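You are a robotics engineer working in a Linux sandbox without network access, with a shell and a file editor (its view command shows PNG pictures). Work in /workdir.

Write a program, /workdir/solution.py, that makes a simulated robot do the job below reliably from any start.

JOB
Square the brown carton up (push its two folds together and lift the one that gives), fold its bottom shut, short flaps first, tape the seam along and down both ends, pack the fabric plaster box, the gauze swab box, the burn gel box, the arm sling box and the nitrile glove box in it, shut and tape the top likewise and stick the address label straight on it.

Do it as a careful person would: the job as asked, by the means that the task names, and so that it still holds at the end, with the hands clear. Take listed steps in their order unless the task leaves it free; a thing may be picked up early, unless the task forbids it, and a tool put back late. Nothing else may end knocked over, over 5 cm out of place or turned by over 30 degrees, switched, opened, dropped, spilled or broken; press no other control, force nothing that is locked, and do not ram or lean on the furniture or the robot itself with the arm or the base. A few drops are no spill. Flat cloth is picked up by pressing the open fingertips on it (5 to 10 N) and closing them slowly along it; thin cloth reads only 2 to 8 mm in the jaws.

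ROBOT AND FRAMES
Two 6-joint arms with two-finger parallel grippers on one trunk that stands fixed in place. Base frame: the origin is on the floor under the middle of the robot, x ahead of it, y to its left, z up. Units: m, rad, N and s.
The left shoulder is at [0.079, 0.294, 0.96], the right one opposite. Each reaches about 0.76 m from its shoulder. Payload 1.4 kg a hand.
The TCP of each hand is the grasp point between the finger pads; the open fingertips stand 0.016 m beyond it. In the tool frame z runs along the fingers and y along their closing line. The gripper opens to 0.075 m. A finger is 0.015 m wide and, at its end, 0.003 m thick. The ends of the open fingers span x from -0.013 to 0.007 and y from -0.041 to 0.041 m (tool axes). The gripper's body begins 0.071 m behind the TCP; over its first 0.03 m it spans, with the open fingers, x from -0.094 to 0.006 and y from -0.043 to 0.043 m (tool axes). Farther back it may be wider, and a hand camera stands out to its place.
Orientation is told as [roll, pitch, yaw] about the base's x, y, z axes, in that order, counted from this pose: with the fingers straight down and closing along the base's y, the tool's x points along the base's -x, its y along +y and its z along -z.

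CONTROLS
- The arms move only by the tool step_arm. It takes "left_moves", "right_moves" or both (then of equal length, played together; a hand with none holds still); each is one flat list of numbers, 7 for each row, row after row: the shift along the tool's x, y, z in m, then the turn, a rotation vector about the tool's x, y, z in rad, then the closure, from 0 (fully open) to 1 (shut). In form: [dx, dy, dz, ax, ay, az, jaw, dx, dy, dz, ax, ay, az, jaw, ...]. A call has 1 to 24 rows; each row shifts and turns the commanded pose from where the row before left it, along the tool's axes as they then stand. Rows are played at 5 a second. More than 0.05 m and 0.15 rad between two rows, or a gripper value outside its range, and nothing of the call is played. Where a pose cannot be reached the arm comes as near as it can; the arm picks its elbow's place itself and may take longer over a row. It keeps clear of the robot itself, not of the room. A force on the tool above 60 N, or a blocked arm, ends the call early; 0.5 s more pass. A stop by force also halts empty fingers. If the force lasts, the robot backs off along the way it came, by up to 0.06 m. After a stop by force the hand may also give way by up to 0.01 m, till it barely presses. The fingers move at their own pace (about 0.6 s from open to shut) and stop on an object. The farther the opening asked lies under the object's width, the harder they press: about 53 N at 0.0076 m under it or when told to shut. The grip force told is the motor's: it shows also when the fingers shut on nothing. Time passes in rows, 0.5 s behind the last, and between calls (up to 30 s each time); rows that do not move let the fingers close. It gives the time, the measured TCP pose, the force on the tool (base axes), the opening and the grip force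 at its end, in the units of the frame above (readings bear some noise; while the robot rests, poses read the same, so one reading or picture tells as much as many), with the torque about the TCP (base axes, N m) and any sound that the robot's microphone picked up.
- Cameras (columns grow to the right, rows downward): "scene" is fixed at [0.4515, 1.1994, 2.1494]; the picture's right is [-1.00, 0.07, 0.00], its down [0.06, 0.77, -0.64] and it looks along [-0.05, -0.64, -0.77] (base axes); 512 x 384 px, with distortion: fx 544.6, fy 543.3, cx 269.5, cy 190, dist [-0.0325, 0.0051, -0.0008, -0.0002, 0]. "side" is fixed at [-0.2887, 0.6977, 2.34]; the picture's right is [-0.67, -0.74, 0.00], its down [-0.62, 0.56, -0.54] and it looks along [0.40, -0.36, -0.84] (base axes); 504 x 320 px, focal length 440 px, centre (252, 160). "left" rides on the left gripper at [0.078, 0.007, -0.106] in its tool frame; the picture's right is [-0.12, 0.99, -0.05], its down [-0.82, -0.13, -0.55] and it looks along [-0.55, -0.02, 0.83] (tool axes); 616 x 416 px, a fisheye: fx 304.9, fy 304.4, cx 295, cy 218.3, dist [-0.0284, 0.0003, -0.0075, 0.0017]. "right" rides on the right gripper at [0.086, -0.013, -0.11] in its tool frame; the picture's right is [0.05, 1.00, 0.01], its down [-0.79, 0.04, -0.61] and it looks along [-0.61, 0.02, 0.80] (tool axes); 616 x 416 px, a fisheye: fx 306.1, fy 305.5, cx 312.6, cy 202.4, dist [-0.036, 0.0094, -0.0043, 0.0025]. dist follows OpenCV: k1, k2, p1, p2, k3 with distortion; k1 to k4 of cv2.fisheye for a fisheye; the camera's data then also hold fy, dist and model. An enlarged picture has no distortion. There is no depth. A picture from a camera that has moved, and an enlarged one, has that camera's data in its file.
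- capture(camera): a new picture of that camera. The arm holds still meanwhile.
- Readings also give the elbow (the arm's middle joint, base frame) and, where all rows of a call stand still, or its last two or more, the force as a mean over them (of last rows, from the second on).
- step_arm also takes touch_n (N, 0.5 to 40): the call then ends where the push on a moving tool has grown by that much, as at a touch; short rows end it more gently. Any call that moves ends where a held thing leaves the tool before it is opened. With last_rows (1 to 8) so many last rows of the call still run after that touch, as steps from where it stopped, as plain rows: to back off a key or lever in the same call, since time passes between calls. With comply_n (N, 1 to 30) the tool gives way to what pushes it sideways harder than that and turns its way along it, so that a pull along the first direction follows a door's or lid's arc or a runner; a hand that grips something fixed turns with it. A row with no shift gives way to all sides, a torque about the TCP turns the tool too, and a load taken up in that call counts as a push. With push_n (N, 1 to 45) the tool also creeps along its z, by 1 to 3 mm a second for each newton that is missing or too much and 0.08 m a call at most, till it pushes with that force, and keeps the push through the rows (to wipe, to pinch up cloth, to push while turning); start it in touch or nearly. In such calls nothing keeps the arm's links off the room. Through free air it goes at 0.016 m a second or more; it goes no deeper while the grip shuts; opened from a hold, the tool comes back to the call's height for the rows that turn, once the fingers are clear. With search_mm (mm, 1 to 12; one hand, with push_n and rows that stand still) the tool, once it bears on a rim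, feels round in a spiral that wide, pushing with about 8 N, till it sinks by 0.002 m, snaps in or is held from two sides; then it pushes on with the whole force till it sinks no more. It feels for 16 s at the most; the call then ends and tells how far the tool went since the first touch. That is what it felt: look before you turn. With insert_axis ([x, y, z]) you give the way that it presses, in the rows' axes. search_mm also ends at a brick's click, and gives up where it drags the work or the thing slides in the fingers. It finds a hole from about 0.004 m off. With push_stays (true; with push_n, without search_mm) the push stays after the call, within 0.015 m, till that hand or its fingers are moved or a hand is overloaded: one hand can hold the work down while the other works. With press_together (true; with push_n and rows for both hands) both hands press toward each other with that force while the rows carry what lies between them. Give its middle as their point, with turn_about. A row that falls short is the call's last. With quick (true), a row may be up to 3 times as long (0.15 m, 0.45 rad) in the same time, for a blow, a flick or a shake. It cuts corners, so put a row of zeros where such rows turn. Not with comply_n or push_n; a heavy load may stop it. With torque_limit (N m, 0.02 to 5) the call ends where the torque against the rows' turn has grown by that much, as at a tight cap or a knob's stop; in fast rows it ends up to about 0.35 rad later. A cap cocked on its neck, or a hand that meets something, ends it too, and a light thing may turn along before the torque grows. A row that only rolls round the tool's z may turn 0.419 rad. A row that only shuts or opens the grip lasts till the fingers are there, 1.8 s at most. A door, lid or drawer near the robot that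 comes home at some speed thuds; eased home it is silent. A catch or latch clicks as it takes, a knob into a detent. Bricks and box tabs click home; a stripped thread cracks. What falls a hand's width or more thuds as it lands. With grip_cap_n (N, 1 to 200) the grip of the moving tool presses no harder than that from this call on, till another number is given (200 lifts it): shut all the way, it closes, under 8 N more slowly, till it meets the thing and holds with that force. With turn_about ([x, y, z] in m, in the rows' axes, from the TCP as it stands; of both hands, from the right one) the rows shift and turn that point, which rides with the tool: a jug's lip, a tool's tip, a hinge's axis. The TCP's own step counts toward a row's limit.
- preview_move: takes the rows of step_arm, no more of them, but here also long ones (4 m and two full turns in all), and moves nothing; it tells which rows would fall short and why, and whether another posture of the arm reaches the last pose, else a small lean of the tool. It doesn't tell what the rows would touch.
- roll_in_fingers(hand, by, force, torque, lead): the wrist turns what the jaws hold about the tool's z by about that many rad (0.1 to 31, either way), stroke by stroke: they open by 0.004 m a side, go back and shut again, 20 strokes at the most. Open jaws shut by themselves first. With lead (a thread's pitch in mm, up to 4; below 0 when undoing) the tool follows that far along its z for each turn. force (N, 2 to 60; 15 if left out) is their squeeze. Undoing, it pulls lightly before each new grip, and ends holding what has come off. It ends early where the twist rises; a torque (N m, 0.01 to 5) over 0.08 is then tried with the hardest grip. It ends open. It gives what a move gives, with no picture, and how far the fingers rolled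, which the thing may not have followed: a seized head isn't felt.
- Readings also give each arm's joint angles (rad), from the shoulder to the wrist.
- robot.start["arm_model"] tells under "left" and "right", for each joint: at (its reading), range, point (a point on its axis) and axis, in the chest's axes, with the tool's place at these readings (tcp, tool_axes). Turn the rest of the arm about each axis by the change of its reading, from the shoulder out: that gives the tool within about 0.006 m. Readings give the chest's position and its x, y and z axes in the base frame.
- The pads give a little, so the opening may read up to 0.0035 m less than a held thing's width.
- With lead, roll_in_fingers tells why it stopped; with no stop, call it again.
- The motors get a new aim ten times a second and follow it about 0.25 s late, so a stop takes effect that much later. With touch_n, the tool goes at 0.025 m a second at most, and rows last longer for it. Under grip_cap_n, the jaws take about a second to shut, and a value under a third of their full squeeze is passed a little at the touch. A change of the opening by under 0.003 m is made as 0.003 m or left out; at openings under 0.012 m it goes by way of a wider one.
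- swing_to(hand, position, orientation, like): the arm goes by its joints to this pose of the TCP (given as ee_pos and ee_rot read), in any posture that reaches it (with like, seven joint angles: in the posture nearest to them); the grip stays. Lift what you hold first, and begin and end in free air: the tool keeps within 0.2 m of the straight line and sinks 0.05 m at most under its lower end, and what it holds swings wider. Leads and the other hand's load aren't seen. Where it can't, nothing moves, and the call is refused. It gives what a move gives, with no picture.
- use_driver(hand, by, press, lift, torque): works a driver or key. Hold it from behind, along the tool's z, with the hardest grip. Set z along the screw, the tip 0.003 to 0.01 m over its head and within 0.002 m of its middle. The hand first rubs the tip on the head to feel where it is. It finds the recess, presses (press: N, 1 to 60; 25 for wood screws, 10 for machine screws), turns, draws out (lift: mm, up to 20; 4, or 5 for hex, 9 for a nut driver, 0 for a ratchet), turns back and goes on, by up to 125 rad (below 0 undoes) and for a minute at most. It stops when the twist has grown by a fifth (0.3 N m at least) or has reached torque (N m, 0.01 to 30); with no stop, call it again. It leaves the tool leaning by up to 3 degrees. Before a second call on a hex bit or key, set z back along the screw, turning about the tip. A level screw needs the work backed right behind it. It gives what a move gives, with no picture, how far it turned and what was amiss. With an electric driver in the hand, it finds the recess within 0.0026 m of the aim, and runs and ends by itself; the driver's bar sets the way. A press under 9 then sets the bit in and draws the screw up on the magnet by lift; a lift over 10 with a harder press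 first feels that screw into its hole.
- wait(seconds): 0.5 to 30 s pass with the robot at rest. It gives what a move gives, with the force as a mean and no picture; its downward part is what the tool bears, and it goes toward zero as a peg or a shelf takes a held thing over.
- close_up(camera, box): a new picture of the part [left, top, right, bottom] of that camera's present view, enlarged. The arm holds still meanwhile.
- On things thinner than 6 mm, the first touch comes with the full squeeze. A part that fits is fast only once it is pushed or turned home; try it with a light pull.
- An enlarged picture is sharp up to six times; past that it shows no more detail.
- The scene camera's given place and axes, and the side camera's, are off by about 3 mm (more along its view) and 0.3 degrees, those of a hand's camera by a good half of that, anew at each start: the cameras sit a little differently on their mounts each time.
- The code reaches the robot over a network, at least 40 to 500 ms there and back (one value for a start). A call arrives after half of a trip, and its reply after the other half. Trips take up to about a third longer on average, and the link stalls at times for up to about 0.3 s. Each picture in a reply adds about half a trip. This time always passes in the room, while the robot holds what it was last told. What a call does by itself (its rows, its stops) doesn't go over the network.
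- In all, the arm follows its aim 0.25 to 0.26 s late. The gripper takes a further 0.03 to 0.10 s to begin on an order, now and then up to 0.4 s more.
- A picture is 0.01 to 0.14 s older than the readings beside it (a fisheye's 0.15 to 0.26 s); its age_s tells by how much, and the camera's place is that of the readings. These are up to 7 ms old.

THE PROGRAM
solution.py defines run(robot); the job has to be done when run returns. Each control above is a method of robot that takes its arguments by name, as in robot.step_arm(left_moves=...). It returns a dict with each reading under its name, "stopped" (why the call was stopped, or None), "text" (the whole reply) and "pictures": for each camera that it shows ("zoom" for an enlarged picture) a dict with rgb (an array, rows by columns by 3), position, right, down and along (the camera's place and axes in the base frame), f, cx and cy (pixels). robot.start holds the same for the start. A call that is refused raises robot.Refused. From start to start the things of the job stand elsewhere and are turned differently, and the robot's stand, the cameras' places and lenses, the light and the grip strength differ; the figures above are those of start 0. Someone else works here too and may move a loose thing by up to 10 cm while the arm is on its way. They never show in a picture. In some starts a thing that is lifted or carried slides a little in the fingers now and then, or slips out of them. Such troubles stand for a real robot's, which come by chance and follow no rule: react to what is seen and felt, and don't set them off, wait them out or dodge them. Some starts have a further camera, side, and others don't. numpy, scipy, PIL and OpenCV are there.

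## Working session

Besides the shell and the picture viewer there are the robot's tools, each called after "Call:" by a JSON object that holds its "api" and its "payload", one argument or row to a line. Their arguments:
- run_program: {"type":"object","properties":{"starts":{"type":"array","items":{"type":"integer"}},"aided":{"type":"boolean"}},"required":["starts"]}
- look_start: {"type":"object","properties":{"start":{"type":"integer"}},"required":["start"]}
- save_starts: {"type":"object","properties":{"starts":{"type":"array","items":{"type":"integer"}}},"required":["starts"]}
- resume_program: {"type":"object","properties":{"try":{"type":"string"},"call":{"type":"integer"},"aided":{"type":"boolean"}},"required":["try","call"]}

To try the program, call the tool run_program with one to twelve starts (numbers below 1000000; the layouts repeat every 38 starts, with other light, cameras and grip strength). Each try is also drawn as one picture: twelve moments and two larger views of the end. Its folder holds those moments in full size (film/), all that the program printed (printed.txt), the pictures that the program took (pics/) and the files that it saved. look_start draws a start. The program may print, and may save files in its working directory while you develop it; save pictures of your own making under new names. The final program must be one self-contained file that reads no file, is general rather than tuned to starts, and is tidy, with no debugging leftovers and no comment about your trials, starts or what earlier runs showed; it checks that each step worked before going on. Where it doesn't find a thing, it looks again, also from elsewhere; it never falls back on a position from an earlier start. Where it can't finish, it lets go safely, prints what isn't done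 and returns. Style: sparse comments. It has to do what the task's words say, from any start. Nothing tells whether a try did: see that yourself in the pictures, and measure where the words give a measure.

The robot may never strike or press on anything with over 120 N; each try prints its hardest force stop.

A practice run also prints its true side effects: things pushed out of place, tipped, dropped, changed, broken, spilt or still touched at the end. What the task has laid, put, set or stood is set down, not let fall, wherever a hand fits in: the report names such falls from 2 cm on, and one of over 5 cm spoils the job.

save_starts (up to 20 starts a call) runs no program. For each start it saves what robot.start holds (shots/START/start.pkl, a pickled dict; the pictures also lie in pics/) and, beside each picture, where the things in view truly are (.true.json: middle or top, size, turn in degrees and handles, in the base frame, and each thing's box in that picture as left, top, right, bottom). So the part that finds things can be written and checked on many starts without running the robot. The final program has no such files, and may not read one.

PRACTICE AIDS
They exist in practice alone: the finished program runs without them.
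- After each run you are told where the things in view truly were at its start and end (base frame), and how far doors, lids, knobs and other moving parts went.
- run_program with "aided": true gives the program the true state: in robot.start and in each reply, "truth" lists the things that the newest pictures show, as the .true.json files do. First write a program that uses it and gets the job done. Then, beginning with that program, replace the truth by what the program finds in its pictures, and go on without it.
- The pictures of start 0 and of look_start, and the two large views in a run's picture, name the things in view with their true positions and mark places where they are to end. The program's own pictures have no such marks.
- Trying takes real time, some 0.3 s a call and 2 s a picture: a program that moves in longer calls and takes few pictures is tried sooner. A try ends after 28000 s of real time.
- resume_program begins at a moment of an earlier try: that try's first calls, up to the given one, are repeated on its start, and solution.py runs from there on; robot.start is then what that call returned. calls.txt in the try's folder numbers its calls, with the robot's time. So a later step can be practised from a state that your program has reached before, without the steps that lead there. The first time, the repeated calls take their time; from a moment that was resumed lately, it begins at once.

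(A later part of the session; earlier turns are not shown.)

```bash
cd /workdir; cat src/40_plan.py; cat src/60_carton.py
```

```text
# ---------------------------------------------------------------- planning

TRUNK = [Block(pose((-0.07, 0, 0.86)), (0.44, 0.9, 0.1)), Block(pose((-0.07, 0, 0.45)), (0.36, 0.36, 0.8)),
         Block(pose((-0.044, 0.01, 1.3)), (0.08, 0.09, 0.8))]


def all_axes(step=0.22):
    """Tool axes spread evenly over the directions from straight down to a little above level."""
    out = []
    for tilt in np.arange(0, 1.75, step):
        for bearing in np.linspace(0, 2 * np.pi, max(1, round(2 * np.pi * np.sin(tilt) / step)), endpoint=False):
            lean = turn(turn(Z, bearing) @ Y, -tilt) @ DOWN
            out += list(lean @ turn(Z, np.arange(20) * np.pi / 10))
    return np.array(out)


ANY_AXES = all_axes()


def facing(direction, within):
    return ANY_AXES[ANY_AXES[:, :, 2] @ unit(direction) > np.cos(within)]


def clinging(lean):
    """Tool axes whose fingertips do not slip on a level face, as the fingers' smooth front edges do."""
    axes = facing(-Z, lean)
    return axes[np.abs(axes[:, 2, 0]) < 0.5]


def touching(place, axes, point=TIP):
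    """Tool poses that bring a point of the tool to a place."""
    return pose(place, axes) @ pose(-np.asarray(point))


def pinches(places, closing, step=0.12):
    """Tool poses at the places that close along a direction."""
    axes = aim(closing, vec(0.31, 0.47, 0.83))[:, [1, 2, 0]] @ turn(Y, np.arange(0, 2 * np.pi, step))
    axes = np.vstack([axes, axes @ turn(Z, np.pi)])
    return pose(np.reshape(places, (-1, 1, 3)), axes).reshape(-1, 4, 4)


def unease(hand, T, obstacles, gap, room=0.015):
    """Cost of tool poses for being near joint limits or obstacles; over 100 where they cannot be taken."""
    if T.size > 16 * 6000 and len(T) > 1:
        return np.concatenate([unease(hand, part, obstacles, gap, room) for part in np.array_split(T, 2)])
    q, margin = hand.joints(T)
    cost = np.where(margin > 0.05, 0.03 / np.maximum(margin, 0.05) ** 1.5 + 0.05 * norm(q[..., 4:]) ** 2, 1e4)
    usable = cost < 100
    if obstacles and usable.any():
        clear = hand.clearance(q[usable], obstacles, gap, room)
        cost[usable] += 4 * (1 - clear / room) ** 2 + 100 * (clear < 0)
    return cost


def best_way(hand, stations, gap, liking=0.0, room=0.015, steady=3.0):
    """One pose from each station's (poses, obstacles), turning little between them. Returns the poses and their cost."""
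    total, trail, last = None, [], None
    for T, obstacles in stations:
        if not len(T):
            return [], np.inf
        cost = unease(hand, T, obstacles, gap, room) + liking
        keep = np.argsort(cost)[:400]
        T, cost = T[keep], cost[keep]
        if last is None:
            total, back = cost, None
        else:
            turning = cdist(T[:, :3, :3].reshape(-1, 9), last[:, :3, :3].reshape(-1, 9)) / np.sqrt(2)
            through = total + steady * turning * (1 + 3 * turning)
            total, back = cost + through.min(axis=1), through.argmin(axis=1)
        trail.append((T, back))
        last = T
    k, way = total.argmin(), []
    for T, back in trail[::-1]:
        way.append(T[k])
        k = None if back is None else back[k]
    return way[::-1], total.min()


def feasible(plan, cost, what):
    if cost >= 100:
        raise NoRoom("there is no room to " + what)
    return plan


def passes(check, *arguments, but=NoRoom):
    try:
        check(*arguments)
    except but:
        return False
    return True


def route(hand, start, end, obstacles, room=0.025):
    """Joint angles along a free way from start to end, or None."""
    weights = vec(0.45, 0.4, 0.35, 0.25, 0.2, 0.1)
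    at_ends = np.minimum(hand.clearance(np.array([start, end]), obstacles) - 0.002, room)

    def free(q):
        needed = np.minimum((at_ends + 0.15 * cdist(q * weights, [start * weights, end * weights])).min(axis=1), room)
        return hand.clearance(q, obstacles) >= needed

    def line(a, b):
        return np.linspace(a, b, int(norm((b - a) * weights) / 0.012) + 2)

    if free(line(start, end)).all():
        return line(start, end)
    random = np.random.default_rng(0)
    backed = [hand.joints(shifted(T, up * Z) @ pose((0, 0, -back))) for T in hand.tool([start, end])
              for up, back in product((0, 0.03, 0.07, 0.14), (0, 0.03, 0.07, 0.12))]
    for count, spread in ((150, 0.3), (500, 0.55), (1200, 0.8)):
        nodes = start + random.uniform(-0.15, 1.15, (count, 1)).clip(0, 1) * (end - start)
        nodes += random.normal(0, spread, (count, 6)) * random.uniform(0.2, 1, (count, 1))
        nodes = np.vstack([nodes.clip(LOW + 0.1, HIGH - 0.1)] + [q.clip(LOW + 0.05, HIGH - 0.05) for q, _ in backed])
        nodes = np.vstack([start, end, nodes[free(nodes) & (norm(hand.joints(hand.tool(nodes))[0] - nodes) < 1e-3)]])
        length = cdist(nodes * weights, nodes * weights) + 0.01
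        checked = set()
        for _ in range(2 * count):
            far, before = dijkstra(length, indices=1, return_predecessors=True)
            if np.isinf(far[0]):
                break
            path = [0]
            while path[-1] != 1:
                path.append(before[path[-1]])
            for a, b in zip(path, path[1:]):
                if (a, b) not in checked and not free(line(nodes[a], nodes[b])).all():
                    length[a, b] = length[b, a] = 0
                    break
                checked.add((a, b))
            else:
                return np.vstack([line(nodes[a], nodes[b]) for a, b in zip(path, path[1:])])
    return route(hand, start, end, obstacles, room / 2) if room > 0.01 else None


def travel(rig, hand, T, obstacles, gap=None):
    """Take a hand through free air to a pose."""
    if gap is not None and abs(gap - hand.goal.gap) > 0.002:
        rig.grip(hand, gap)
    obstacles = [*obstacles, *TRUNK, rig.other(hand).obstacle()]
    for room in (0.025, 0.04, 0.05):
        way = route(hand, np.clip(hand.joints(hand.goal.T)[0], LOW, HIGH), hand.joints(T)[0], obstacles, room)
        if way is None:
            break
        hand.trim = np.zeros(6)
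        if hand.adrift:
            rig.swing(hand, hand.goal.T)
        try:
            rig.go(hand, *hand.tool(way[:0:-3][::-1]), speed=0.15 if hand.thing else 0.22, spin=0.7)
        except Balked:
            continue
        if hand.adrift:
            rig.swing(hand, T)
        return
    raise NoRoom("the %s arm finds no free way" % hand.name)


def way_out(hand, T, obstacles, gap=None, way=None, room=0.028):
    """Poses that lead from this one into free air, about backwards or about in a given direction."""
    leans = np.array([(0, 0, 1)] + [(r * np.cos(a), r * np.sin(a), 1) for r in (0.35, 0.9) for a in np.arange(8) * np.pi / 4])
    steps = 0.012 * leans @ aim(-T[:3, 2] if way is None else way, vec(0.31, 0.47, 0.83)).T
    poses, clear = [T], [-1.0]
    while clear[-1] < room and len(poses) < 20:
        wanted = shifted(poses[-1], steps)
        q = hand.joints(wanted)[0].clip(LOW + 0.04, HIGH - 0.04)
        free = hand.clearance(q, obstacles, gap, room)
        k = np.argmax(free - 0.004 * norm(leans[:, :2]) - 3 * norm((hand.tool(q) - wanted)[:, :3, 3]))
        poses.append(hand.tool(q[k]))
        clear.append(free[k])
    return poses[:np.argmax(clear) + 1]


def hover(rig, hand, T, obstacles, gap=None, way=None):
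    """Travel to where the way out of a pose ends. Returns the way in."""
    poses = way_out(hand, T, [*obstacles, *TRUNK], gap, way)
    travel(rig, hand, poses[-1], obstacles, gap)
    return poses[-2::-1]


def reach(rig, hand, T, obstacles, gap=None, way=None):
    rig.go(hand, *hover(rig, hand, T, obstacles, gap, way), speed=0.07)
    rig.settle(hand, 0.002)


def withdraw(rig, hand, obstacles, way=None):
    hand.trim = np.zeros(6)
    rig.go(hand, *way_out(hand, hand.goal.T, [*obstacles, *TRUNK], None, way)[1:], speed=0.085)


def make_way(rig, hand, obstacles):
    if norm((hand.goal.T - hand.park)[:3, 3]) > 0.01:
        travel(rig, hand, hand.park, obstacles)


# ---------------------------------------------------------------- turning the carton

CLASP = 6.0
LEVEL_AXES = np.array([turn(Z, bearing) @ turn(Y, np.pi / 2 + dip) @ turn(Z, roll) for bearing, dip, roll
                       in product(np.arange(-2.4, 2.41, 0.12), (0, 0.09, 0.18), np.arange(24) * np.pi / 12)])


class Mouth:
    """The upper end of a standing carton as the robot faces it: its walls' names, its middle and its axes."""

    def __init__(self, carton):
        self.end = TOP if carton.T[2, 2] > 0 else BOTTOM
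        self.right, self.left = sorted(("left", "right"), key=lambda name: carton.wall(name)[0][:3, 1] @ (-0.5, 1, 0))
        self.along = unit(carton.T[:3, 0] * (1, 1, 0)) * (1 if self.left == "right" else -1)
        self.out = np.cross(self.along, Z)
        self.near, self.far = sorted(("front", "back"), key=lambda name: carton.wall(name)[0][:3, 1] @ self.out)
        self.middle = np.mean([carton.flap(name, self.end)[0][:3, 3] for name in (self.near, self.far)], axis=0) + CARD / 2 * Z
        self.carton = carton

    def place(self, along=0.0, out=0.0, up=0.0):
        return self.middle + along * self.along + out * self.out + up * Z

    def ground(self):
        """A level frame on the table under the carton, with x away from the robot."""
        return pose((*self.middle[:2], lowest(self.carton)), aim(Z, self.out))

    def moved_to(self, ground):
        return replace(self.carton, T=ground @ inv(self.ground()) @ self.carton.T)

    def fold(self, name):
        return self.carton.folds.get((name, self.end), 0.0)

    def folded(self, short, *long):
        """The carton with its short flaps, which wedge it square, and, if given, its near and its far flap at these angles."""
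        carton = self.carton.squared(np.interp(short, (0, 0.4, 0.8, 1.3), (1, 0.4, 0.17, 0.055)))
        return carton.folded(self.end, left=short, right=short, **dict(zip((self.near, self.far), long)))

    def flaps(self, *names):
        return [(name, self.end) for name in names or WALLS]

    def doubt(self, place, folds):
        return doubt(place, self.carton.play, *(folds, 0.02)[::-self.end])


def standing(carton, ground, end):
    """The carton stood on a level frame with that end up; what is now its upper wall faces the robot."""
    return resting(carton, ground @ pose(axes=aim(end * Z, end * Y * (-1 if carton.T[2, 1] < -0.5 else 1))), ground[2, 3])


def carton_balls(carton):
    """Balls along the carton's outermost edges."""
    return np.vstack([placed(T, string((-length / 2, 0, z), (length / 2, 0, z), 0.004, 6))
                      for T, length in (carton.flap(*flap) for flap in FLAPS) for z in (0, FLAP)])


def choose_ground(bench, balls, room, liking, check, what):
    """Find a level frame that has room for the balls and passes a check. Returns what the check gives for it."""
    grounds = bench.places(rad(np.arange(-20, 71, 5)), 0.016)
    rim = np.c_[turn(Z, np.arange(12) * np.pi / 6) @ X * (HALF_WIDTH, HALF, 0), np.zeros(12)]
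    margin = bench.margin(placed(grounds, rim)).min(axis=1).clip(None, 0.06)
    usable = (margin > 0.012) & (np.abs(grounds[:, 1, 3]) < 0.35) & (grounds[:, 0, 3] < 0.58)
    grounds = grounds[usable]
    clear = clearance(placed(grounds, balls), room[1:] + TRUNK, 0.06)
    cost = 6 * (1 - margin[usable] / 0.06) ** 2 + 8 * (1 - clear / 0.06) ** 2 + 100 * (clear < 0.009)
    grounds, cost = grounds[cost < 100], cost[cost < 100]
    cost += liking(grounds)
    for _ in range(min(np.sum(cost < 100), 60)):
        k = cost.argmin()
        try:
            return check(grounds[k])
        except NoRoom:
            cost += 3 * np.exp(-(effort(grounds, grounds[k]) / 0.04) ** 2)
            cost[k] = np.inf
    raise NoRoom("there is no room to " + what)


def effort(grounds, start):
    """How far a carton's ends have to go between level frames."""
    return norm((grounds - start)[..., :3, 3]) + 0.15 * norm((grounds - start)[..., :3, 0])


def clasp_way(hand, stages, spot, room):
    """Aims that press shut fingertips on an end wall from stage to stage. They hold only while the hand is about level."""
    name, stations, pushes = max(("left", "right"), key=lambda wall: stages[0].wall(wall)[0][1, 1] * hand.side), [], []
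    for stage in stages:
        wall = stage.panels()[name]
        pushes.append(-wall.T[:3, 1])
        axes = LEVEL_AXES[LEVEL_AXES[:, :, 2] @ pushes[-1] > 0.4]
        corners = np.where(axes.mT @ pushes[-1] > 0, (0.007, 0.003, 0.016), (-0.008, -0.003, 0.016))
        T = touching(at(wall.T, (stage.T[:3, :3] @ spot) @ wall.T[:3, :3] * (1, 0, 1) + CARD / 2 * Y), axes, corners)
        T = T[(hand.joints(T)[1] > 0.05) & (hand.joints(shifted(T, -0.015 * pushes[-1]))[1] > 0.03)]
        T = T[clearance(placed(T, tool_balls(0)), [wall]) > -0.0005]
        stations.append((T, room + TRUNK + stage.blocks(*WALLS)))
    way = feasible(*best_way(hand, stations, 0), "clasp the carton")
    return [Aim(T, 0, CLASP * push) for T, push in zip(way, pushes)]


def clasp_ways(rig, stages, spot, room):
    swept = clearance(np.array([carton_balls(stage) for stage in stages[1:]]), room[1:] + TRUNK)
    feasible(None, 100 * (swept.min() < 0.008), "move the carton")
    return {hand: clasp_way(hand, stages, spot, room) for hand in rig.hands}, stages[-1]


def clasp(rig, bench, ways, end):
    """Move the carton between both hands; it can swing about the line between them."""
    start = bench.carton
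    for hand, way in ways.items():
        reach(rig, hand, shifted(way[0].T, -0.015 * unit(way[0].push)), bench.room(), 0, way=Z - way[0].push)
    bench.confirm(start)
    rig.move({hand: [way[0].T, way[0]] for hand, way in ways.items()}, 0.04)
    rig.move({hand: way[1:] for hand, way in ways.items()}, 0.045, 0.3, rest=2)
    rig.move({hand: [way[-1].T, shifted(way[-1].T, -0.015 * unit(way[-1].push))] for hand, way in ways.items()}, 0.04)
    bench.note(end)
    for hand, way in ways.items():
        withdraw(rig, hand, bench.room(), way=Z - way[-1].push)
    stand_clear(rig, bench)
    bench.find(end, start, spread=doubt(0.01, start.play))


def near_side(carton):
    return -0.055 * Mouth(carton).out @ carton.T[:3, :3]


def swivel(rig, bench):
    """Push the standing carton's left end away till the right hand can get at its right end. Returns its mouth."""
    for room in ([], [], bench.room(Carton)):
        mouth = Mouth(bench.carton)
        if not passes(clasp_way, rig.right, [mouth.carton.varied(vec(0, 0, 0, 0 if room else 0.1))], near_side(mouth.carton), room):
            shove(rig, bench, mouth.carton, mouth.place(0.085, -HALF_WIDTH - 0.014, -0.04), 0.075 * turn(Z, -0.15) @ mouth.out, 0, 0.9,
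                  turned(mouth.carton.T, mouth.place(-0.1), Z, -0.33))
    return Mouth(bench.carton)


def tip_over(rig, bench, goal):
    """Lift the standing carton by its near side, so that it rolls on to its far wall, where it can be stood on the goal."""
    mouth, room = swivel(rig, bench), bench.room(Carton)
    carton, start, spot = mouth.carton, mouth.ground(), near_side(mouth.carton)
    rolled = [inv(start) @ resting(carton, turned(carton.T, at(carton.T, spot), mouth.along, angle), bench.table).T
              for angle in rad([0, 15, 32, 46, 70, 80, 90])]
    rolled = [shifted(T, vec(0.009 * k, 0, lift)) for k, (T, lift) in enumerate(zip(rolled, (0, 0, 0.005, 0.025, 0.04, 0.015, 0)))]

    def check(ground):
        stages = [replace(carton, T=between(start, ground, share) @ T) for share, T in zip((0, 0.05, 0.15, 0.4, 0.75, 1, 1), rolled)]
        rolling_way(rig, stages[-1], standing(stages[-1], goal, -mouth.end), room)
        return clasp_ways(rig, stages, spot, room)

    balls = carton_balls(replace(carton, T=rolled[-1]))
    clasp(rig, bench, *choose_ground(bench, balls, room, lambda grounds: 30 * effort(grounds, goal), check, "turn the carton over"))


def rolling_way(rig, lying, upright, room):
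    """A hand and poses that stand a lying carton up: pinch the upper flap, lift, and roll half a turn about the slanting fingers."""
    end, name = Mouth(upright).end, max(WALLS, key=lambda wall: lying.wall(wall)[0][2, 1])
    best = feasible((None, np.inf), 100 * (clearance(carton_balls(upright)[None], room[1:])[0] < -0.004), "stand the carton there")
    for hand, slant, flip in product(rig.hands[::-1], np.arange(-0.6, 0.61, 0.15), (0, np.pi)):
        hold = pose((0, 0, FLAP - 0.028), turn(Y, slant) @ DOWN @ turn(Z, flip))
        hold[2, 3] += 0.09 * max(hold[2, 0] - 0.25, 0)  # the flap's corner has to stay out of the fingers' roots
        held = placed(inv(lying.flap(name, end, -0.2)[0] @ hold), carton_balls(lying.folded(end, **{name: -0.2})))
        bends = np.arange(0.25, 1.0, 0.1)
        first, last = (carton.flap(name, end, -bends)[0] @ hold for carton in (lying, upright))
        open_ones = pose(at(lying.flap(name, end)[0], hold[:3, 3]), first[:, :3, :3])
        taking = unease(hand, first, room + TRUNK, 0.014) + unease(hand, open_ones, room + TRUNK, 0.06) + 4 * bends ** 2
        leaving = (unease(hand, last, room + TRUNK, 0.05) + 4 * bends ** 2)[:5]
        before, ends = open_ones[taking.argmin()], (first[taking.argmin()], last[leaving.argmin()])
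        total = 3 * slant ** 2 + taking.min() + leaving.min()
        if total > min(best[1], 100):
            continue
        axes = hand.tool(np.linspace(*hand.joints(np.array(ends))[0], 13))[:, :3, :3]
        places = np.linspace(ends[0][:3, 3], ends[1][:3, 3], 13)
        for back, clear in product((0, 0.04, 0.08), (0.04, 0.08, 0.11)):
            way = pose(places - back * unit(ends[0][:3, 2] * (1, 1, 0)), axes)
            way[:, 2, 3] += np.maximum(lowest(lying) + clear - placed(way, held)[..., 2].min(axis=1), 0)
            free = clearance(placed(way, held), room + TRUNK, 0.04).min()
            cost = total + unease(hand, way, room + TRUNK, 0).max() + 10 * (back + clear) + 10 * (1 - free / 0.04) ** 2
            best = min(best, ((hand, [before, ends[0], *way, ends[1]]), cost + 100 * (free < 0.01)), key=lambda plan: plan[1])
    return feasible(*best, "stand the carton up")


def stand_up(rig, bench, ground, end):
    lying = bench.carton
    upright = standing(lying, ground, end)
    hand, (before, *way) = rolling_way(rig, lying, upright, bench.room(Carton))
    hover(rig, hand, before, bench.room(), 0.06)
    bench.confirm(lying)
    reach(rig, hand, before, bench.room(), 0.06)
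    rig.go(hand, Aim(between(before, way[0], 0.5), 0.03), Aim(way[0], 0.014), speed=0.03)
    pinch_card(rig, hand, 30)
    rig.go(hand, *way[1:-1], shifted(way[-1], 0.014 * Z), speed=0.1, spin=0.5)
    bench.note(upright)
    set_down(rig, hand, 0.016)
    rig.grip(hand, 0.05)
    withdraw(rig, hand, bench.room())
    stand_clear(rig, bench)
    bench.find(upright, lying, spread=Mouth(upright).doubt(0.014, 0.1))


def pinch_card(rig, hand, force=200):
    if not 0.3 * CARD < rig.grip(hand, 0, force) < 2.5 * CARD:
        raise Failed("a flap was not gripped")


def pinch_flap(rig, bench, hand, hold, gap):
    hover(rig, hand, hold, bench.room(), gap)
    bench.confirm(bench.carton)
    reach(rig, hand, hold, bench.room(), gap)
    pinch_card(rig, hand)


def towing_way(rig, mouth, ground, room):
    """A hand and poses that draw the standing carton toward a level frame by a long flap, as far as there is room."""
    moves, plans = between(mouth.ground(), ground, np.linspace(0, 1, 7)) @ inv(mouth.ground()), []
    blocked = clearance(placed(moves, carton_balls(mouth.carton)), room[1:]) < 0.004
    for hand, name in product(rig.hands, (mouth.near, mouth.far)):
        flap = mouth.carton.flap(name, mouth.end)[0]
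        ways = moves[:, None] @ pinches(at(flap, [(x, 0, 0.058) for x in (-0.06, 0, 0.06)]), flap[:3, 1])
        costs = unease(hand, ways, room, 0.05) + 100 * blocked[:, None]
        costs[0] = unease(hand, ways[0], room + mouth.carton.blocks(*mouth.flaps(name)), 0.05)
        free = np.logical_and.accumulate(costs < 100)
        totals = np.where(free, costs, 10).sum(axis=0)
        plans.append((totals.min(), hand, ways[free[:, totals.argmin()], totals.argmin()]))
    _, hand, way = min(plans, key=lambda plan: plan[0])
    return feasible((hand, way), 100 * (len(way) < 3), "move the carton")


def tow(rig, bench, ground):
    mouth = Mouth(bench.carton)
    hand, way = towing_way(rig, mouth, ground, bench.room(Carton) + TRUNK)
    pinch_flap(rig, bench, hand, way[0], 0.05)
    rig.go(hand, *shifted(way, 0.004 * Z), way[-1], speed=0.06, spin=0.3)
    rig.grip(hand, 0.05)
    bench.note(replace(mouth.carton, T=way[-1] @ inv(way[0]) @ mouth.carton.T))
    withdraw(rig, hand, bench.room())
    stand_clear(rig, bench)
    bench.find(bench.carton, mouth.carton, spread=mouth.doubt(0.012, 0.1))


def slide(rig, bench, liking, avoided=(), check_mouth=None):
    """Slide the standing carton to a place that is liked, between both hands."""
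    mouth, room = swivel(rig, bench), bench.room(Carton)
    start, spot = mouth.ground(), 0.028 * Z

    def check(ground):
        if check_mouth:
            check_mouth(Mouth(mouth.moved_to(ground)))
        return clasp_ways(rig, [mouth.moved_to(T) for T in between(start, ground, np.linspace(0, 1, 5))], spot, room)

    balls = carton_balls(mouth.moved_to(pose()))
    clasp(rig, bench, *choose_ground(bench, balls, [*room, *avoided], liking, check, "move the carton"))


def stand(rig, bench, ground, end):
    """Get the carton to stand near a level frame, with that end up."""
    for _ in range(6):
        axis, check = bench.carton.T[:3, 2] * end, partial(check_flaps, rig, room=bench.room(Carton))
        if abs(axis[2]) < 0.7:
            stand_up(rig, bench, ground, end if axis[0] < 0 else -end)
        elif axis[2] < 0:
            tip_over(rig, bench, ground)
        elif passes(check, Mouth(bench.carton)):
            return
        elif not passes(slide, rig, bench, lambda grounds: 200 * effort(grounds, ground), (), check):
            tow(rig, bench, ground)
    raise Failed("the carton does not stand as it should")
```

```bash
cd /workdir; cat src/85_layout.py; cat src/90_run.py; grep -n "def grip_gently" -A28 src/20_rig.py; cat dev/t2.py; cat dev/t_pack.py
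```

```text
# ---------------------------------------------------------------- sharing out the table

def crowded(grounds, zone, things):
    """For each level frame, how many of the things lie in a zone that is built over it."""
    return sum(clearance(placed(inv(grounds) @ thing.T, thing.balls()), [zone]) < 0.004 for thing in things)


class Layout:
    """Where the carton is to stand for each piece of work, and where the gun lies meanwhile."""

    def __init__(self, rig, bench):
        self.rig, self.bench = rig, bench
        self.fixed = bench.room(Carton, GUN, *BOXES)
        self.folding, self.taping = {}, {}
        bench.zones = {Carton.name: []}
        for end in (BOTTOM, TOP):
            mouth = Mouth(standing(Carton(pose()).sealed(BOTTOM) if end == TOP else Carton(pose()), pose(), end))
            self.taping[end] = self.place_taping(Mouth(mouth.folded(FLAT, FLAT, FLAT)))
            self.folding[end] = self.place_folding(mouth, self.taping[end])
        self.packing = Mouth(mouth.moved_to(self.folding[TOP]))
        bench.zones[Carton.name] += self.packing.carton.blocks()
        self.keep_squaring_free(self.place_squaring(self.fixed))
        if not passes(self.place_gun, [box for box in bench.boxes if grasp_costs(rig, box, box.T, bench.room(box)).min() < 100]):
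            self.place_gun(bench.boxes)

    def place(self, balls, liking, check, reach):
        zone = Block(pose(), 2 * vec(HALF_WIDTH + 0.025, HALF + reach, 0.06))
        middle = self.bench.carton.folds_at().mean(axis=0)
        ground = choose_ground(self.bench, balls, self.fixed, lambda grounds: liking(grounds) + 8 * np.abs(grounds[:, 1, 3] - middle[1])
                               + crowded(grounds, zone, self.bench.boxes), check, "work on the carton")
        self.bench.zones[Carton.name].append(replace(zone, T=ground))
        return ground

    def place_taping(self, mouth, most=3.5):
        left, right = self.rig.hands
        stations, askew = gun_stations(mouth), nudged(pose(), (-0.006, 0.006, 0, 0.06))

        def liking(grounds):
            T = grounds[:, None] @ np.array([*stations, askew @ stations[5]]) @ GUN.holds()[0][FOR_TAPING, None, None]
            near_trunk = np.minimum(unease(right, T[:, :, [5, -1]], TRUNK, 0.02, 0.02), (1e4, 5)).sum(axis=2)
            taping = (unease(right, T[:, :, :-1], [], None).max(axis=2) + near_trunk).min(axis=0)
            holding = unease(left, grounds @ touching(mouth.place(0.03, 0.01, 0.05), flap_holding_axes(mouth)), [], None)
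            on_gun = crowded(grounds, Block(pose(), 2 * vec(HALF_WIDTH, HALF, 0.1)), [self.bench.gun]) * (mouth.end == TOP)
            yaw_lacks = rad(55) + 2 * (grounds[:, 1, 3] + 0.05) - np.arcsin(grounds[:, 1, 0])
            return taping + 2 * holding + 3 * on_gun + 8 * np.maximum(yaw_lacks, 0) + 100 * (yaw_lacks > 0.45)

        def check(ground):
            check_taping(self.rig, Mouth(mouth.moved_to(ground)), self.fixed, most)
            return ground

        balls = np.vstack([carton_balls(mouth.carton), *placed(stations[[0, 5]], GUN.balls())])
        try:
            return self.place(balls, liking, check, 0.08 if mouth.end == TOP else 0.025)
        except NoRoom:
            return self.place_taping(feasible(mouth, 10 * most, "tape the carton"), 2 * most)

    def place_folding(self, mouth, taping, leeway=0.01):
        errors = np.array([nudged(pose(), error) for error in ((0, 0, 0, 0), (0.012, 0.012, 0, -0.1), (0.012, -0.012, 0, 0.1))])

        def liking(grounds):
            holding = unease(self.rig.right, grounds[:, None] @ errors @ over_short_flaps(mouth, 0.02), [], None)
            return holding[:, 0] + np.minimum(holding[:, 1:], 4).sum(axis=1) + 15 * effort(grounds, taping)

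        def check(ground):
            check_flaps(self.rig, Mouth(mouth.moved_to(nudged(ground, leeway * vec(-1, -1, 0, 5)))), self.fixed)
            hold = check_flaps(self.rig, Mouth(mouth.moved_to(ground)), self.fixed)
            drag = between(ground, taping, (0.5, 1)) @ inv(ground) @ hold
            return feasible(ground, unease(self.rig.left, drag, self.fixed + TRUNK, CARD).max(), "draw the carton along")

        try:
            return self.place(carton_balls(mouth.carton), liking, check, 0.035)
        except NoRoom:
            return self.place_folding(feasible(mouth, 100 * (not leeway), "fold the flaps"), taping, 0)

    def place_squaring(self, room):
        """The flat carton, shifted as little as will let it be squared and stood up."""
        flat = self.bench.carton
        for along, away in sorted(product((0, 0.03, 0.06, 0.09, -0.04, -0.08), (0, 0.03, 0.05, 0.08, -0.04)), key=lambda by: norm(vec(*by) - 0.01)):
            carton = replace(flat, T=flat.T @ pose((along, 0, away)))
            stages = opening_stages(replace(carton, T=carton.T @ pose((-0.004, 0, -0.006))))
            lying = replace(stages[-1], shear=FLAT)
            if (all(fold_way(hand, stages, room)[1] < 100 for hand in self.rig.hands)
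                    and passes(rolling_way, self.rig, lying, standing(lying, self.folding[BOTTOM], BOTTOM), room)):
                return carton
        return flat

    def keep_squaring_free(self, flat):
        stages = opening_stages(flat)
        zones = eased(self.bench.carton.blocks() + flat.blocks(), -0.01)
        for hand in self.rig.hands:
            plans = [fold_way(hand, stages, room) for room in (self.bench.room(Carton, GUN), self.fixed)]
            way, _ = plans[0] if plans[0][-1] < plans[1][-1] + 1.5 else plans[1]
            way.append(shifted(way[0], -0.01 * hand.side * flat.T[:3, 0]))
            zones.append(low_part(Cluster(np.vstack(placed(np.array(way), tool_balls(0)))), self.bench))
        self.bench.zones["squaring"] = zones

    def place_gun(self, loose):
        rig, bench, gun = self.rig, self.bench, self.bench.gun
        first = grasp_costs(rig, gun, gun.T, bench.room(GUN, Carton, *loose))
        place, _, cost = find_place(rig, bench, gun, first, TAPING_GRASPS, bench.room(GUN, *loose) + bench.kept_free(gun), loose)
        self.rest = feasible(place, cost, "turn the tape gun round")
        bench.zones[GUN.name] = eased(replace(gun, T=place).blocks(), -0.012) + [replace(gun, T=place).finger_room]

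    def make_room(self):
        """Move the boxes that are in the way or would be out of reach behind the carton, as far as they can be moved now."""
        rig, bench = self.rig, self.bench
        for _, name in product(range(3), [box.name for box in bench.boxes]):
            box = bench.things[name]
            if lies_in(box, bench.kept_free(box)) or grasp_costs(rig, box, box.T, self.fixed + self.packing.carton.blocks()).min() > 100:
                then = np.min([packing_costs(rig, box, self.packing, slot, {})[1].min(axis=0) for slot in open_slots({})], axis=0)
                passes(put_aside, rig, bench, box, np.minimum(then, then.min() + 5))

    def square_up(self):
        rig, bench = self.rig, self.bench
        if bench.carton.shear < rad(10):
            flat = self.place_squaring(self.fixed + bench.gun.blocks())
            self.keep_squaring_free(flat)
            self.make_room()
            shift_flat(rig, bench, flat.T[:3, 3])
        square(rig, bench)
        del bench.zones["squaring"]

    def ready_gun(self):
        """Lay the gun out of the way, turned so that it can be taken for taping."""
        rig, bench = self.rig, self.bench
        self.make_room()
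        if lies_in(replace(GUN, T=self.rest), bench.others(GUN)):
            self.place_gun([])
        bring(rig, bench, GUN, self.rest[None], grasp_costs(rig, GUN, self.rest[None], bench.room(GUN)))

    def make_room_to_turn(self):
        self.make_room()
        if lies_in(self.bench.gun, self.bench.kept_free(GUN)):
            passes(self.ready_gun)

    def return_gun(self):
        rig, bench, home = self.rig, self.bench, self.bench.homes[GUN.name]
        offs = np.array(list(product((0, -0.014, 0.014), (0, -0.014, 0.014), (0,), (0, -0.2, 0.2))))
        places = np.array([nudged(home, off) for off in offs])
        bench.zones = {}
        for _ in range(3):
            costs = grasp_costs(rig, GUN, places, bench.room(GUN)) + norm(offs * (100, 100, 0, 7))[:, None, None]
            costs[clearance(placed(places, GUN.balls()), bench.others(GUN)) < 0.008] = 1e4
            if costs.min() < 100:
                return bring(rig, bench, GUN, places, costs)
            bench.find(bench.carton)
            start = swivel(rig, bench).ground()
            needed = eased(replace(GUN, T=home).blocks(), -0.01) + [Block(home @ pose(-0.1 * X), vec(0.2, 0.13, 0.2))]
            slide(rig, bench, lambda grounds: 25 * effort(grounds, start), needed)
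        raise Failed("the tape gun's place is not free")


# ---------------------------------------------------------------- the job

def steps_of(rig, bench, layout):
    """The job's steps, each with its words."""
    def shutting(end, word):
        return [("fold the %s's short flaps" % word, lambda: fold_short_flaps(rig, bench, layout.folding[end], end)),
                ("fold the %s's long flaps" % word, lambda: fold_long_flaps(rig, bench, layout.taping[end], layout.folding[end])),
                ("tape the " + word, lambda: tape_seam(rig, bench, layout.taping[end], layout.folding[end]))]

    return [("make room", layout.make_room), ("lay the tape gun ready", layout.ready_gun),
            ("square the carton", layout.square_up), ("make room", layout.make_room),
            ("stand the carton up", lambda: stand(rig, bench, layout.folding[BOTTOM], BOTTOM)), *shutting(BOTTOM, "bottom"),
            ("make room", layout.make_room_to_turn), ("turn the carton over", lambda: stand(rig, bench, layout.folding[TOP], TOP)),
            *[("pack the boxes", lambda: pack_one(rig, bench))] * len(BOXES), *shutting(TOP, "top"),
            *[("stick the label on", partial(step, rig, bench)) for step in (take_label, stick_label, press_label)],
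            ("put the tape gun back", layout.return_gun), ("take the hands away", lambda: stand_clear(rig, bench))]


def persist(rig, bench, step):
    """Do a step; after a mishap let go, look at the table again and try anew, with smaller margins where room was lacking."""
    mishaps = balks = bench.slack = 0
    while True:
        TRUNK[:] = eased(TRUNK, -0.006 * balks - TRUNK[0].slack)
        try:
            if mishaps:
                bench.review()
            return step()
        except Failed as trouble:
            mishaps += 0.5 if isinstance(trouble, Moved) else 1
            balks += isinstance(trouble, Balked)
            bench.slack += 0.003 * isinstance(trouble, NoRoom)
            print("trouble:", trouble)
            let_go(rig, bench)
            if mishaps >= 5:
                raise


def run(robot):
    rig, undone = Rig(robot), ["the whole job"]
    try:
        bench = Bench(rig, *survey(rig))
        persist(rig, bench, lambda: bring_within_reach(rig, bench))
        steps = steps_of(rig, bench, Layout(rig, bench))
        undone = [words for words, _ in steps]
        for _, step in steps:
            persist(rig, bench, step)
            undone.pop(0)
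        print("The job is done.")
    except (Failed, robot.Refused) as trouble:
        print("Stopped, because %s. Not done: %s." % (trouble, ", ".join(dict.fromkeys(undone))))
246:    def grip_gently(self, hand, width):
247-        """Close on something frail by one least step of the jaws, from ever nearer, till it is held. A capped grip overshoots."""
248-        end = width - 0.0005
249-        for enough in np.linspace(3.4, 2.4, 7):
250-            self.go(hand, *[replace(hand.goal, gap=end + more) for more in (0.015, 0.015, JAW_STEP)], rest=2)
251-            end = hand.gap - JAW_STEP
252-            self.go(hand, replace(hand.goal, gap=end + 0.0008), rest=2)
253-            if hand.squeeze > enough:
254-                return hand.gap
255-            end -= (4.6 - hand.squeeze) / 3500
256-        return 0.0
257-
258-    def settle(self, hand, within=0.0015, point=TIP):
259-        """Take out what is left of the error, in free air."""
260-        for _ in range(3):
261-            if not within < norm(at(hand.T, point) - at(hand.goal.T, point)) < 0.018:
262-                break
263-            miss = hand.joints(hand.goal.T)[0] - hand.true_q
264-            short = miss * hand.heading > 0
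265-            hand.trim += np.clip(miss, -0.05, 0.05) * (short | (np.abs(miss) > hand.stiction))
266-            hand.heading = np.where(~short & (np.abs(miss) > 0.003), 0.6 * np.sign(miss), hand.heading)
267-            self.go(hand, hand.goal, rest=1)
268-
269-    def swing(self, hand, T):
270-        """Go by the joints; this also makes the commanded pose known again."""
271-        hand.trim = np.zeros(6)
272-        goal = Aim(T, hand.goal.gap)
273-        order = hand.orders([goal])[0]
274-        angles = Rotation.from_matrix(order[:3, :3] @ DOWN).as_euler("xyz")
from lib import *
for k in (33,8):
    rig,w,lay_=pickle.load(open(f'/tmp/last{k}.pkl','rb')); m=Mouth(w.carton); R=np.c_[m.along,m.out,Z]; box=w.boxes[0]
    places,costs=packing_costs(rig,box,m,SLOTS[3],w.packed); best=costs.min(0)
    walls=[b for key,b in m.carton.panels().items() if key[1]!=BOTTOM]
    print(k,box.size,(best<100).sum(1))
    for i in np.argsort(best.ravel())[:14]:
        hi,ho=np.unravel_index(i,best.shape)
        if best[hi,ho]>100: break
        h=rig.hands[hi]; hold=box.holds()[0][ho]; h.carry(box,hold); h.gap=box.size[1]; pl=costs[:,hi,ho].argmin()
        way=A(way_out(h,places[pl]@hold,w.room()+TRUNK,None,Z)); q,mg=h.joints(way)
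        cb=clearance(placed(way,h.held),walls,.05); ct=clearance(placed(way,tool_balls(h.gap)),walls,.05)
        print(h.name[0],'flip',ho//48,'al',(0,.14,.28,-.22)[ho%48//12],'tilt %.2f'%((ho%12-8)*.15),'pl',pl,'c%.1f'%best[hi,ho],'hov',mm((way[-1]-way[0])[:3,3]@R),'box',*mm(cb),'| tool',*mm(ct),'| mg %.2f %.2f'%(mg[0],mg.min())); h.carry()
from lib import *
import lib
OUT=[]
_lay=lib.lay
def lay(rig,w,h,place,*a):
    m=Mouth(w.carton); R=np.c_[m.along,m.out,Z]; p=(place[:3,3]-m.middle)@R
    if abs(p[0])<HALF and abs(p[1])<HALF_WIDTH:
        go=rig.go; seen=[]
        def spy(hand,*aims,**k):
            if sys._getframe(1).f_code.co_name in('reach','lay','withdraw'): seen.append([x.T if isinstance(x,Aim) else x for x in (hand.goal,*aims)])
            go(hand,*aims,**k)
        held=h.held; gap=h.gap; name=h.thing.name; rig.go=spy; _lay(rig,w,h,place,*a); del rig.go
        way=A(seen[0]); h.held,keep=held,h.held
        fine=np.vstack([between(x,y,A([0,.33,.66,1])) for x,y in zip(way,way[1:])]) if len(way)>1 else way
        c=clearance(h.balls(h.joints(fine)[0],gap),[b for k,b in m.carton.panels().items() if k[1]!=BOTTOM],.05); h.held=keep
        OUT.append('%s %s%s cl%d/%d hov%s rot%.2f'%(name[0],h.name[0],mm(p),c[-1]*1e3,c.min()*1e3,mm((way[0]-way[-1])[:3,3]@R),apart(way[0],way[-1])[1]))
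    else: _lay(rig,w,h,place,*a); OUT.append('.')
lib.lay=lay
def one(f,j):
    o=pickle.load(open(f,'rb')); OUT.clear(); NOTES.clear(); t=time.time()
    if len(o)==4: rig,w,lay_,k=o; steps_of(rig,w,lay_)[9][1]()
    else: rig,w,lay_=o; w.__class__=IdealBench
    w.note(replace(w.carton,T=nudged(w.carton.T,j)))
    try:
        for k in range(5): pack_one(rig,w)
    except Failed as e: OUT.append('FAIL %s %s'%(e,where(e)))
    print(f[-22:],gs(Mouth(w.carton).ground()),re.sub(r'\[ ','[',re.sub(' +',' ',' | '.join(OUT))).replace('. | ','.'),'%ds'%(time.time()-t),*NOTES[:2],flush=True)
if __name__=='__main__':
    from multiprocessing import Pool
    with Pool(2) as p: p.starmap(one,eval(sys.argv[1]),1)
```

```bash
cd /workdir; (timeout 100 dev/py t_dry.py '[19]' 4 > /tmp/o19.txt 2>&1 &) ; dev/py t2.py | cut -c1-260; cat dev/t_dry.py; grep -n "busy" -B1 -A3 src/20_rig.py | head -30; tail -30 runs/160_start551/printed.txt | cut -c1-400
```

```text
33 [0.091 0.032 0.029] [ 7 10]
l flip 1 al 0.28 tilt -0.90 pl 10 c2.2 hov [ -2   7 156] box 20 16 16 14 14 14 14 14 13 13 13 18 23 31 | tool 8 12 12 14 14 14 14 14 15 15 16 17 24 33 | mg 1.11 0.68
l flip 1 al 0.28 tilt -0.75 pl 0 c3.1 hov [  7  13 144] box 20 20 20 18 16 14 14 14 14 18 21 25 29 | tool 5 6 6 10 12 14 14 14 15 16 20 26 37 | mg 0.87 0.51
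r flip 0 al 0.28 tilt 0.15 pl 3 c4.2 hov [  9  12 132] box 20 15 15 15 16 20 20 24 28 28 27 29 | tool 6 13 17 17 17 20 22 25 30 36 41 45 | mg 0.60 0.10
l flip 1 al 0.14 tilt -0.60 pl 2 c4.2 hov [ 11  10 120] box 20 20 20 16 14 12 12 12 16 19 29 | tool 2 2 2 5 8 10 11 14 18 24 31 | mg 0.66 0.37
l flip 1 al 0.14 tilt -0.75 pl 1 c4.4 hov [  3  -1 156] box 20 9 9 9 9 9 9 9 9 11 14 19 26 32 | tool -2 5 7 8 9 9 9 9 10 12 16 24 30 37 | mg 0.96 0.53
r flip 1 al 0.14 tilt -0.60 pl 2 c4.4 hov [ 11   2 120] box 20 20 20 16 14 12 12 12 16 19 29 | tool 2 2 2 5 8 10 11 14 18 24 30 | mg 0.67 0.34
l flip 1 al 0.14 tilt -0.90 pl 1 c4.9 hov [ -6   6 168] box 20 9 8 8 8 8 7 7 7 7 7 11 18 25 35 | tool -5 6 7 7 8 8 8 8 8 8 10 11 18 27 38 | mg 1.23 0.73
r flip 1 al 0.28 tilt -0.75 pl 2 c5.0 hov [  6   7 156] box 20 21 19 17 17 14 13 13 15 16 20 24 28 34 | tool 1 6 8 11 11 14 15 15 15 17 21 28 37 45 | mg 0.66 0.26
r flip 0 al 0.14 tilt 0.15 pl 7 c5.5 hov [ 9  7 84] box 20 21 19 19 23 25 28 28 | tool 5 16 21 23 22 24 26 31 | mg 0.53 0.23
l flip 1 al 0.28 tilt -1.05 pl 7 c6.1 hov [ -8   0 156] box 20 16 16 16 16 15 15 15 15 15 16 18 26 36 | tool 9 13 13 13 13 13 13 13 13 14 14 19 24 31 | mg 1.11 0.95
r flip 0 al 0 tilt 0.15 pl 7 c6.2 hov [12 13 72] box 20 18 19 23 23 27 30 | tool 3 14 19 23 25 28 30 | mg 0.55 0.27
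r flip 0 al 0 tilt 0.30 pl 6 c6.2 hov [10 20 72] box 20 15 25 23 23 24 28 | tool 5 15 20 24 24 26 28 | mg 0.60 0.30
r flip 0 al -0.22 tilt 0.30 pl 6 c6.3 hov [  9  22 132] box 20 15 25 26 28 27 27 27 27 27 28 31 | tool 5 15 20 24 26 27 30 34 38 44 44 47 | mg 0.55 0.10
r flip 0 al -0.22 tilt 0.15 pl 7 c6.6 hov [10 15 72] box 20 23 25 25 25 28 28 | tool 7 17 22 22 23 27 30 | mg 0.56 0.28
8 [0.081 0.048 0.025] [3 9]
l flip 1 al 0.28 tilt -0.90 pl 10 c3.4 hov [-10   3 156] box 18 16 14 14 14 14 14 15 15 15 15 17 24 32 | tool 2 12 14 14 14 14 14 14 14 14 15 20 25 33 | mg 0.66 0.20
l flip 1 al 0.28 tilt -0.75 pl 10 c3.6 hov [  3   5 144] box 18 16 16 17 17 17 17 17 17 18 22 27 31 | tool 4 7 8 12 12 14 14 14 15 18 22 27 31 | mg 0.35 0.00
r flip 1 al 0.28 tilt -0.75 pl 11 c4.2 hov [-12 -30 168] box 18 19 20 18 16 16 17 17 17 19 19 17 16 22 33 | tool 5 7 11 12 14 14 14 15 17 20 25 23 21 29 40 | mg 0.41 0.04
l flip 1 al 0.28 tilt -1.05 pl 23 c6.3 hov [-14  19 156] box 18 21 17 15 16 16 16 16 17 17 17 23 28 37 | tool 3 8 10 14 14 14 14 14 14 14 16 20 27 35 | mg 0.95 0.43
r flip 1 al 0.28 tilt -0.90 pl 14 c6.4 hov [ -8   6 144] box 18 15 14 14 14 14 14 15 15 15 16 25 32 | tool 2 10 14 14 14 15 15 15 15 16 20 25 34 | mg 0.52 0.05
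r flip 0 al 0.28 tilt 0.15 pl 4 c6.6 hov [ -8 -66 167] box 18 21 17 17 17 19 16 12 3 -6 -12 -1 10 22 33 | tool 9 14 19 19 20 18 10 9 4 -1 1 14 26 32 41 | mg 0.30 0.04
r flip 0 al 0.14 tilt 0.15 pl 4 c7.5 hov [  3 -62 167] box 18 22 22 22 23 21 20 16 7 -2 -11 -2 11 22 34 | tool 1 11 21 21 21 20 12 11 6 1 -2 11 24 34 42 | mg 0.31 0.04
r flip 0 al -0.22 tilt 0.30 pl 7 c8.8 hov [-15 -51 156] box 18 21 22 21 25 24 22 19 10 7 -1 6 17 30 | tool 4 14 18 21 21 20 13 12 6 7 -1 13 28 40 | mg 0.33 0.04
r flip 1 al 0.28 tilt -1.05 pl 17 c9.1 hov [-17  16 144] box 18 21 17 15 15 16 16 16 17 17 18 23 31 | tool 3 8 12 14 14 14 14 14 14 14 17 24 30 | mg 0.51 0.11
r flip 0 al 0 tilt 0.15 pl 7 c20.2 hov [ 10 -53 155] box 18 28 31 31 31 22 18 9 0 -1 -6 5 17 29 | tool 3 15 20 21 20 12 11 4 0 2 0 14 28 41 | mg 0.31 0.04
r flip 1 al 0.28 tilt -0.60 pl 12 c21.8 hov [-30 -84 168] box 22 24 24 22 18 14 7 2 -2 -12 -5 2 11 24 37 | tool 0 5 5 9 8 4 3 -4 -5 5 10 18 17 26 39 | mg 0.14 0.04
r flip 0 al -0.22 tilt 0.15 pl 15 c22.4 hov [-12 -87 154] box 22 18 15 5 2 -7 -11 -1 -1 -9 -7 6 20 33 | tool 5 6 3 -6 -10 -8 4 17 20 13 5 9 21 34 | mg 0.07 0.04
from lib import *
def g(T): return '%d,%d,%d'%(*(T[:2,3]*100).round(),round(np.degrees(yaw_of(T[:,0]))))
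def dry(st,upto=99,J=None):
    w=IdealBench(st,J); b=w.rig; t0=time.time(); NOTES.clear(); out=''; words='layout'; lay_=None
    try:
        bring_within_reach(b,w); lay_=Layout(b,w); out=' '.join(g(T) for T in (lay_.folding[-1],lay_.taping[-1],lay_.folding[1],lay_.taping[1],lay_.rest))
        for k,(words,step) in enumerate(steps_of(b,w,lay_)[:upto]):
            pickle.dump((b,w,lay_,k),open(f'/tmp/dry_{st}.pkl','wb')); step()
        res='OK'; out=''
    except Failed as e: res='FAIL %s: %s @%s'%(words,str(e).replace('there is no room to ','NR '),where(e))+(' '+tried())*('choose_ground' in where(e))
    print(st,out,res,b.n,'%ds'%(time.time()-t0),*sorted(set(n.split('<')[0]+n[-9:] for n in NOTES))[:3],flush=True)
if __name__=='__main__':
    from multiprocessing import Pool
    with Pool(int(os.environ.get("P",2)),maxtasksperchild=1) as p: p.starmap(dry,[(st,int(sys.argv[2]) if len(sys.argv)>2 else 99) for st in eval(sys.argv[1])],1)
48-    @property
49:    def busy(self):
50-        return bool(self.thing or self.goal.push.any() or self.gap > 0.0015 and self.squeeze > 2)
51-
52-    @property
trouble: there is no room to stand the carton up
trouble: there is no room to stand the carton up
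trouble: there is no room to stand the carton up
trouble: there is no room to stand the carton up
trouble: there is no room to stand the carton up
Stopped, because there is no room to stand the carton up. Not done: stand the carton up, fold the bottom's short flaps, fold the bottom's long flaps, tape the bottom, make room, turn the carton over, pack the boxes, fold the top's short flaps, fold the top's long flaps, tape the top, stick the label on, put the tape gun back, take the hands away.
```

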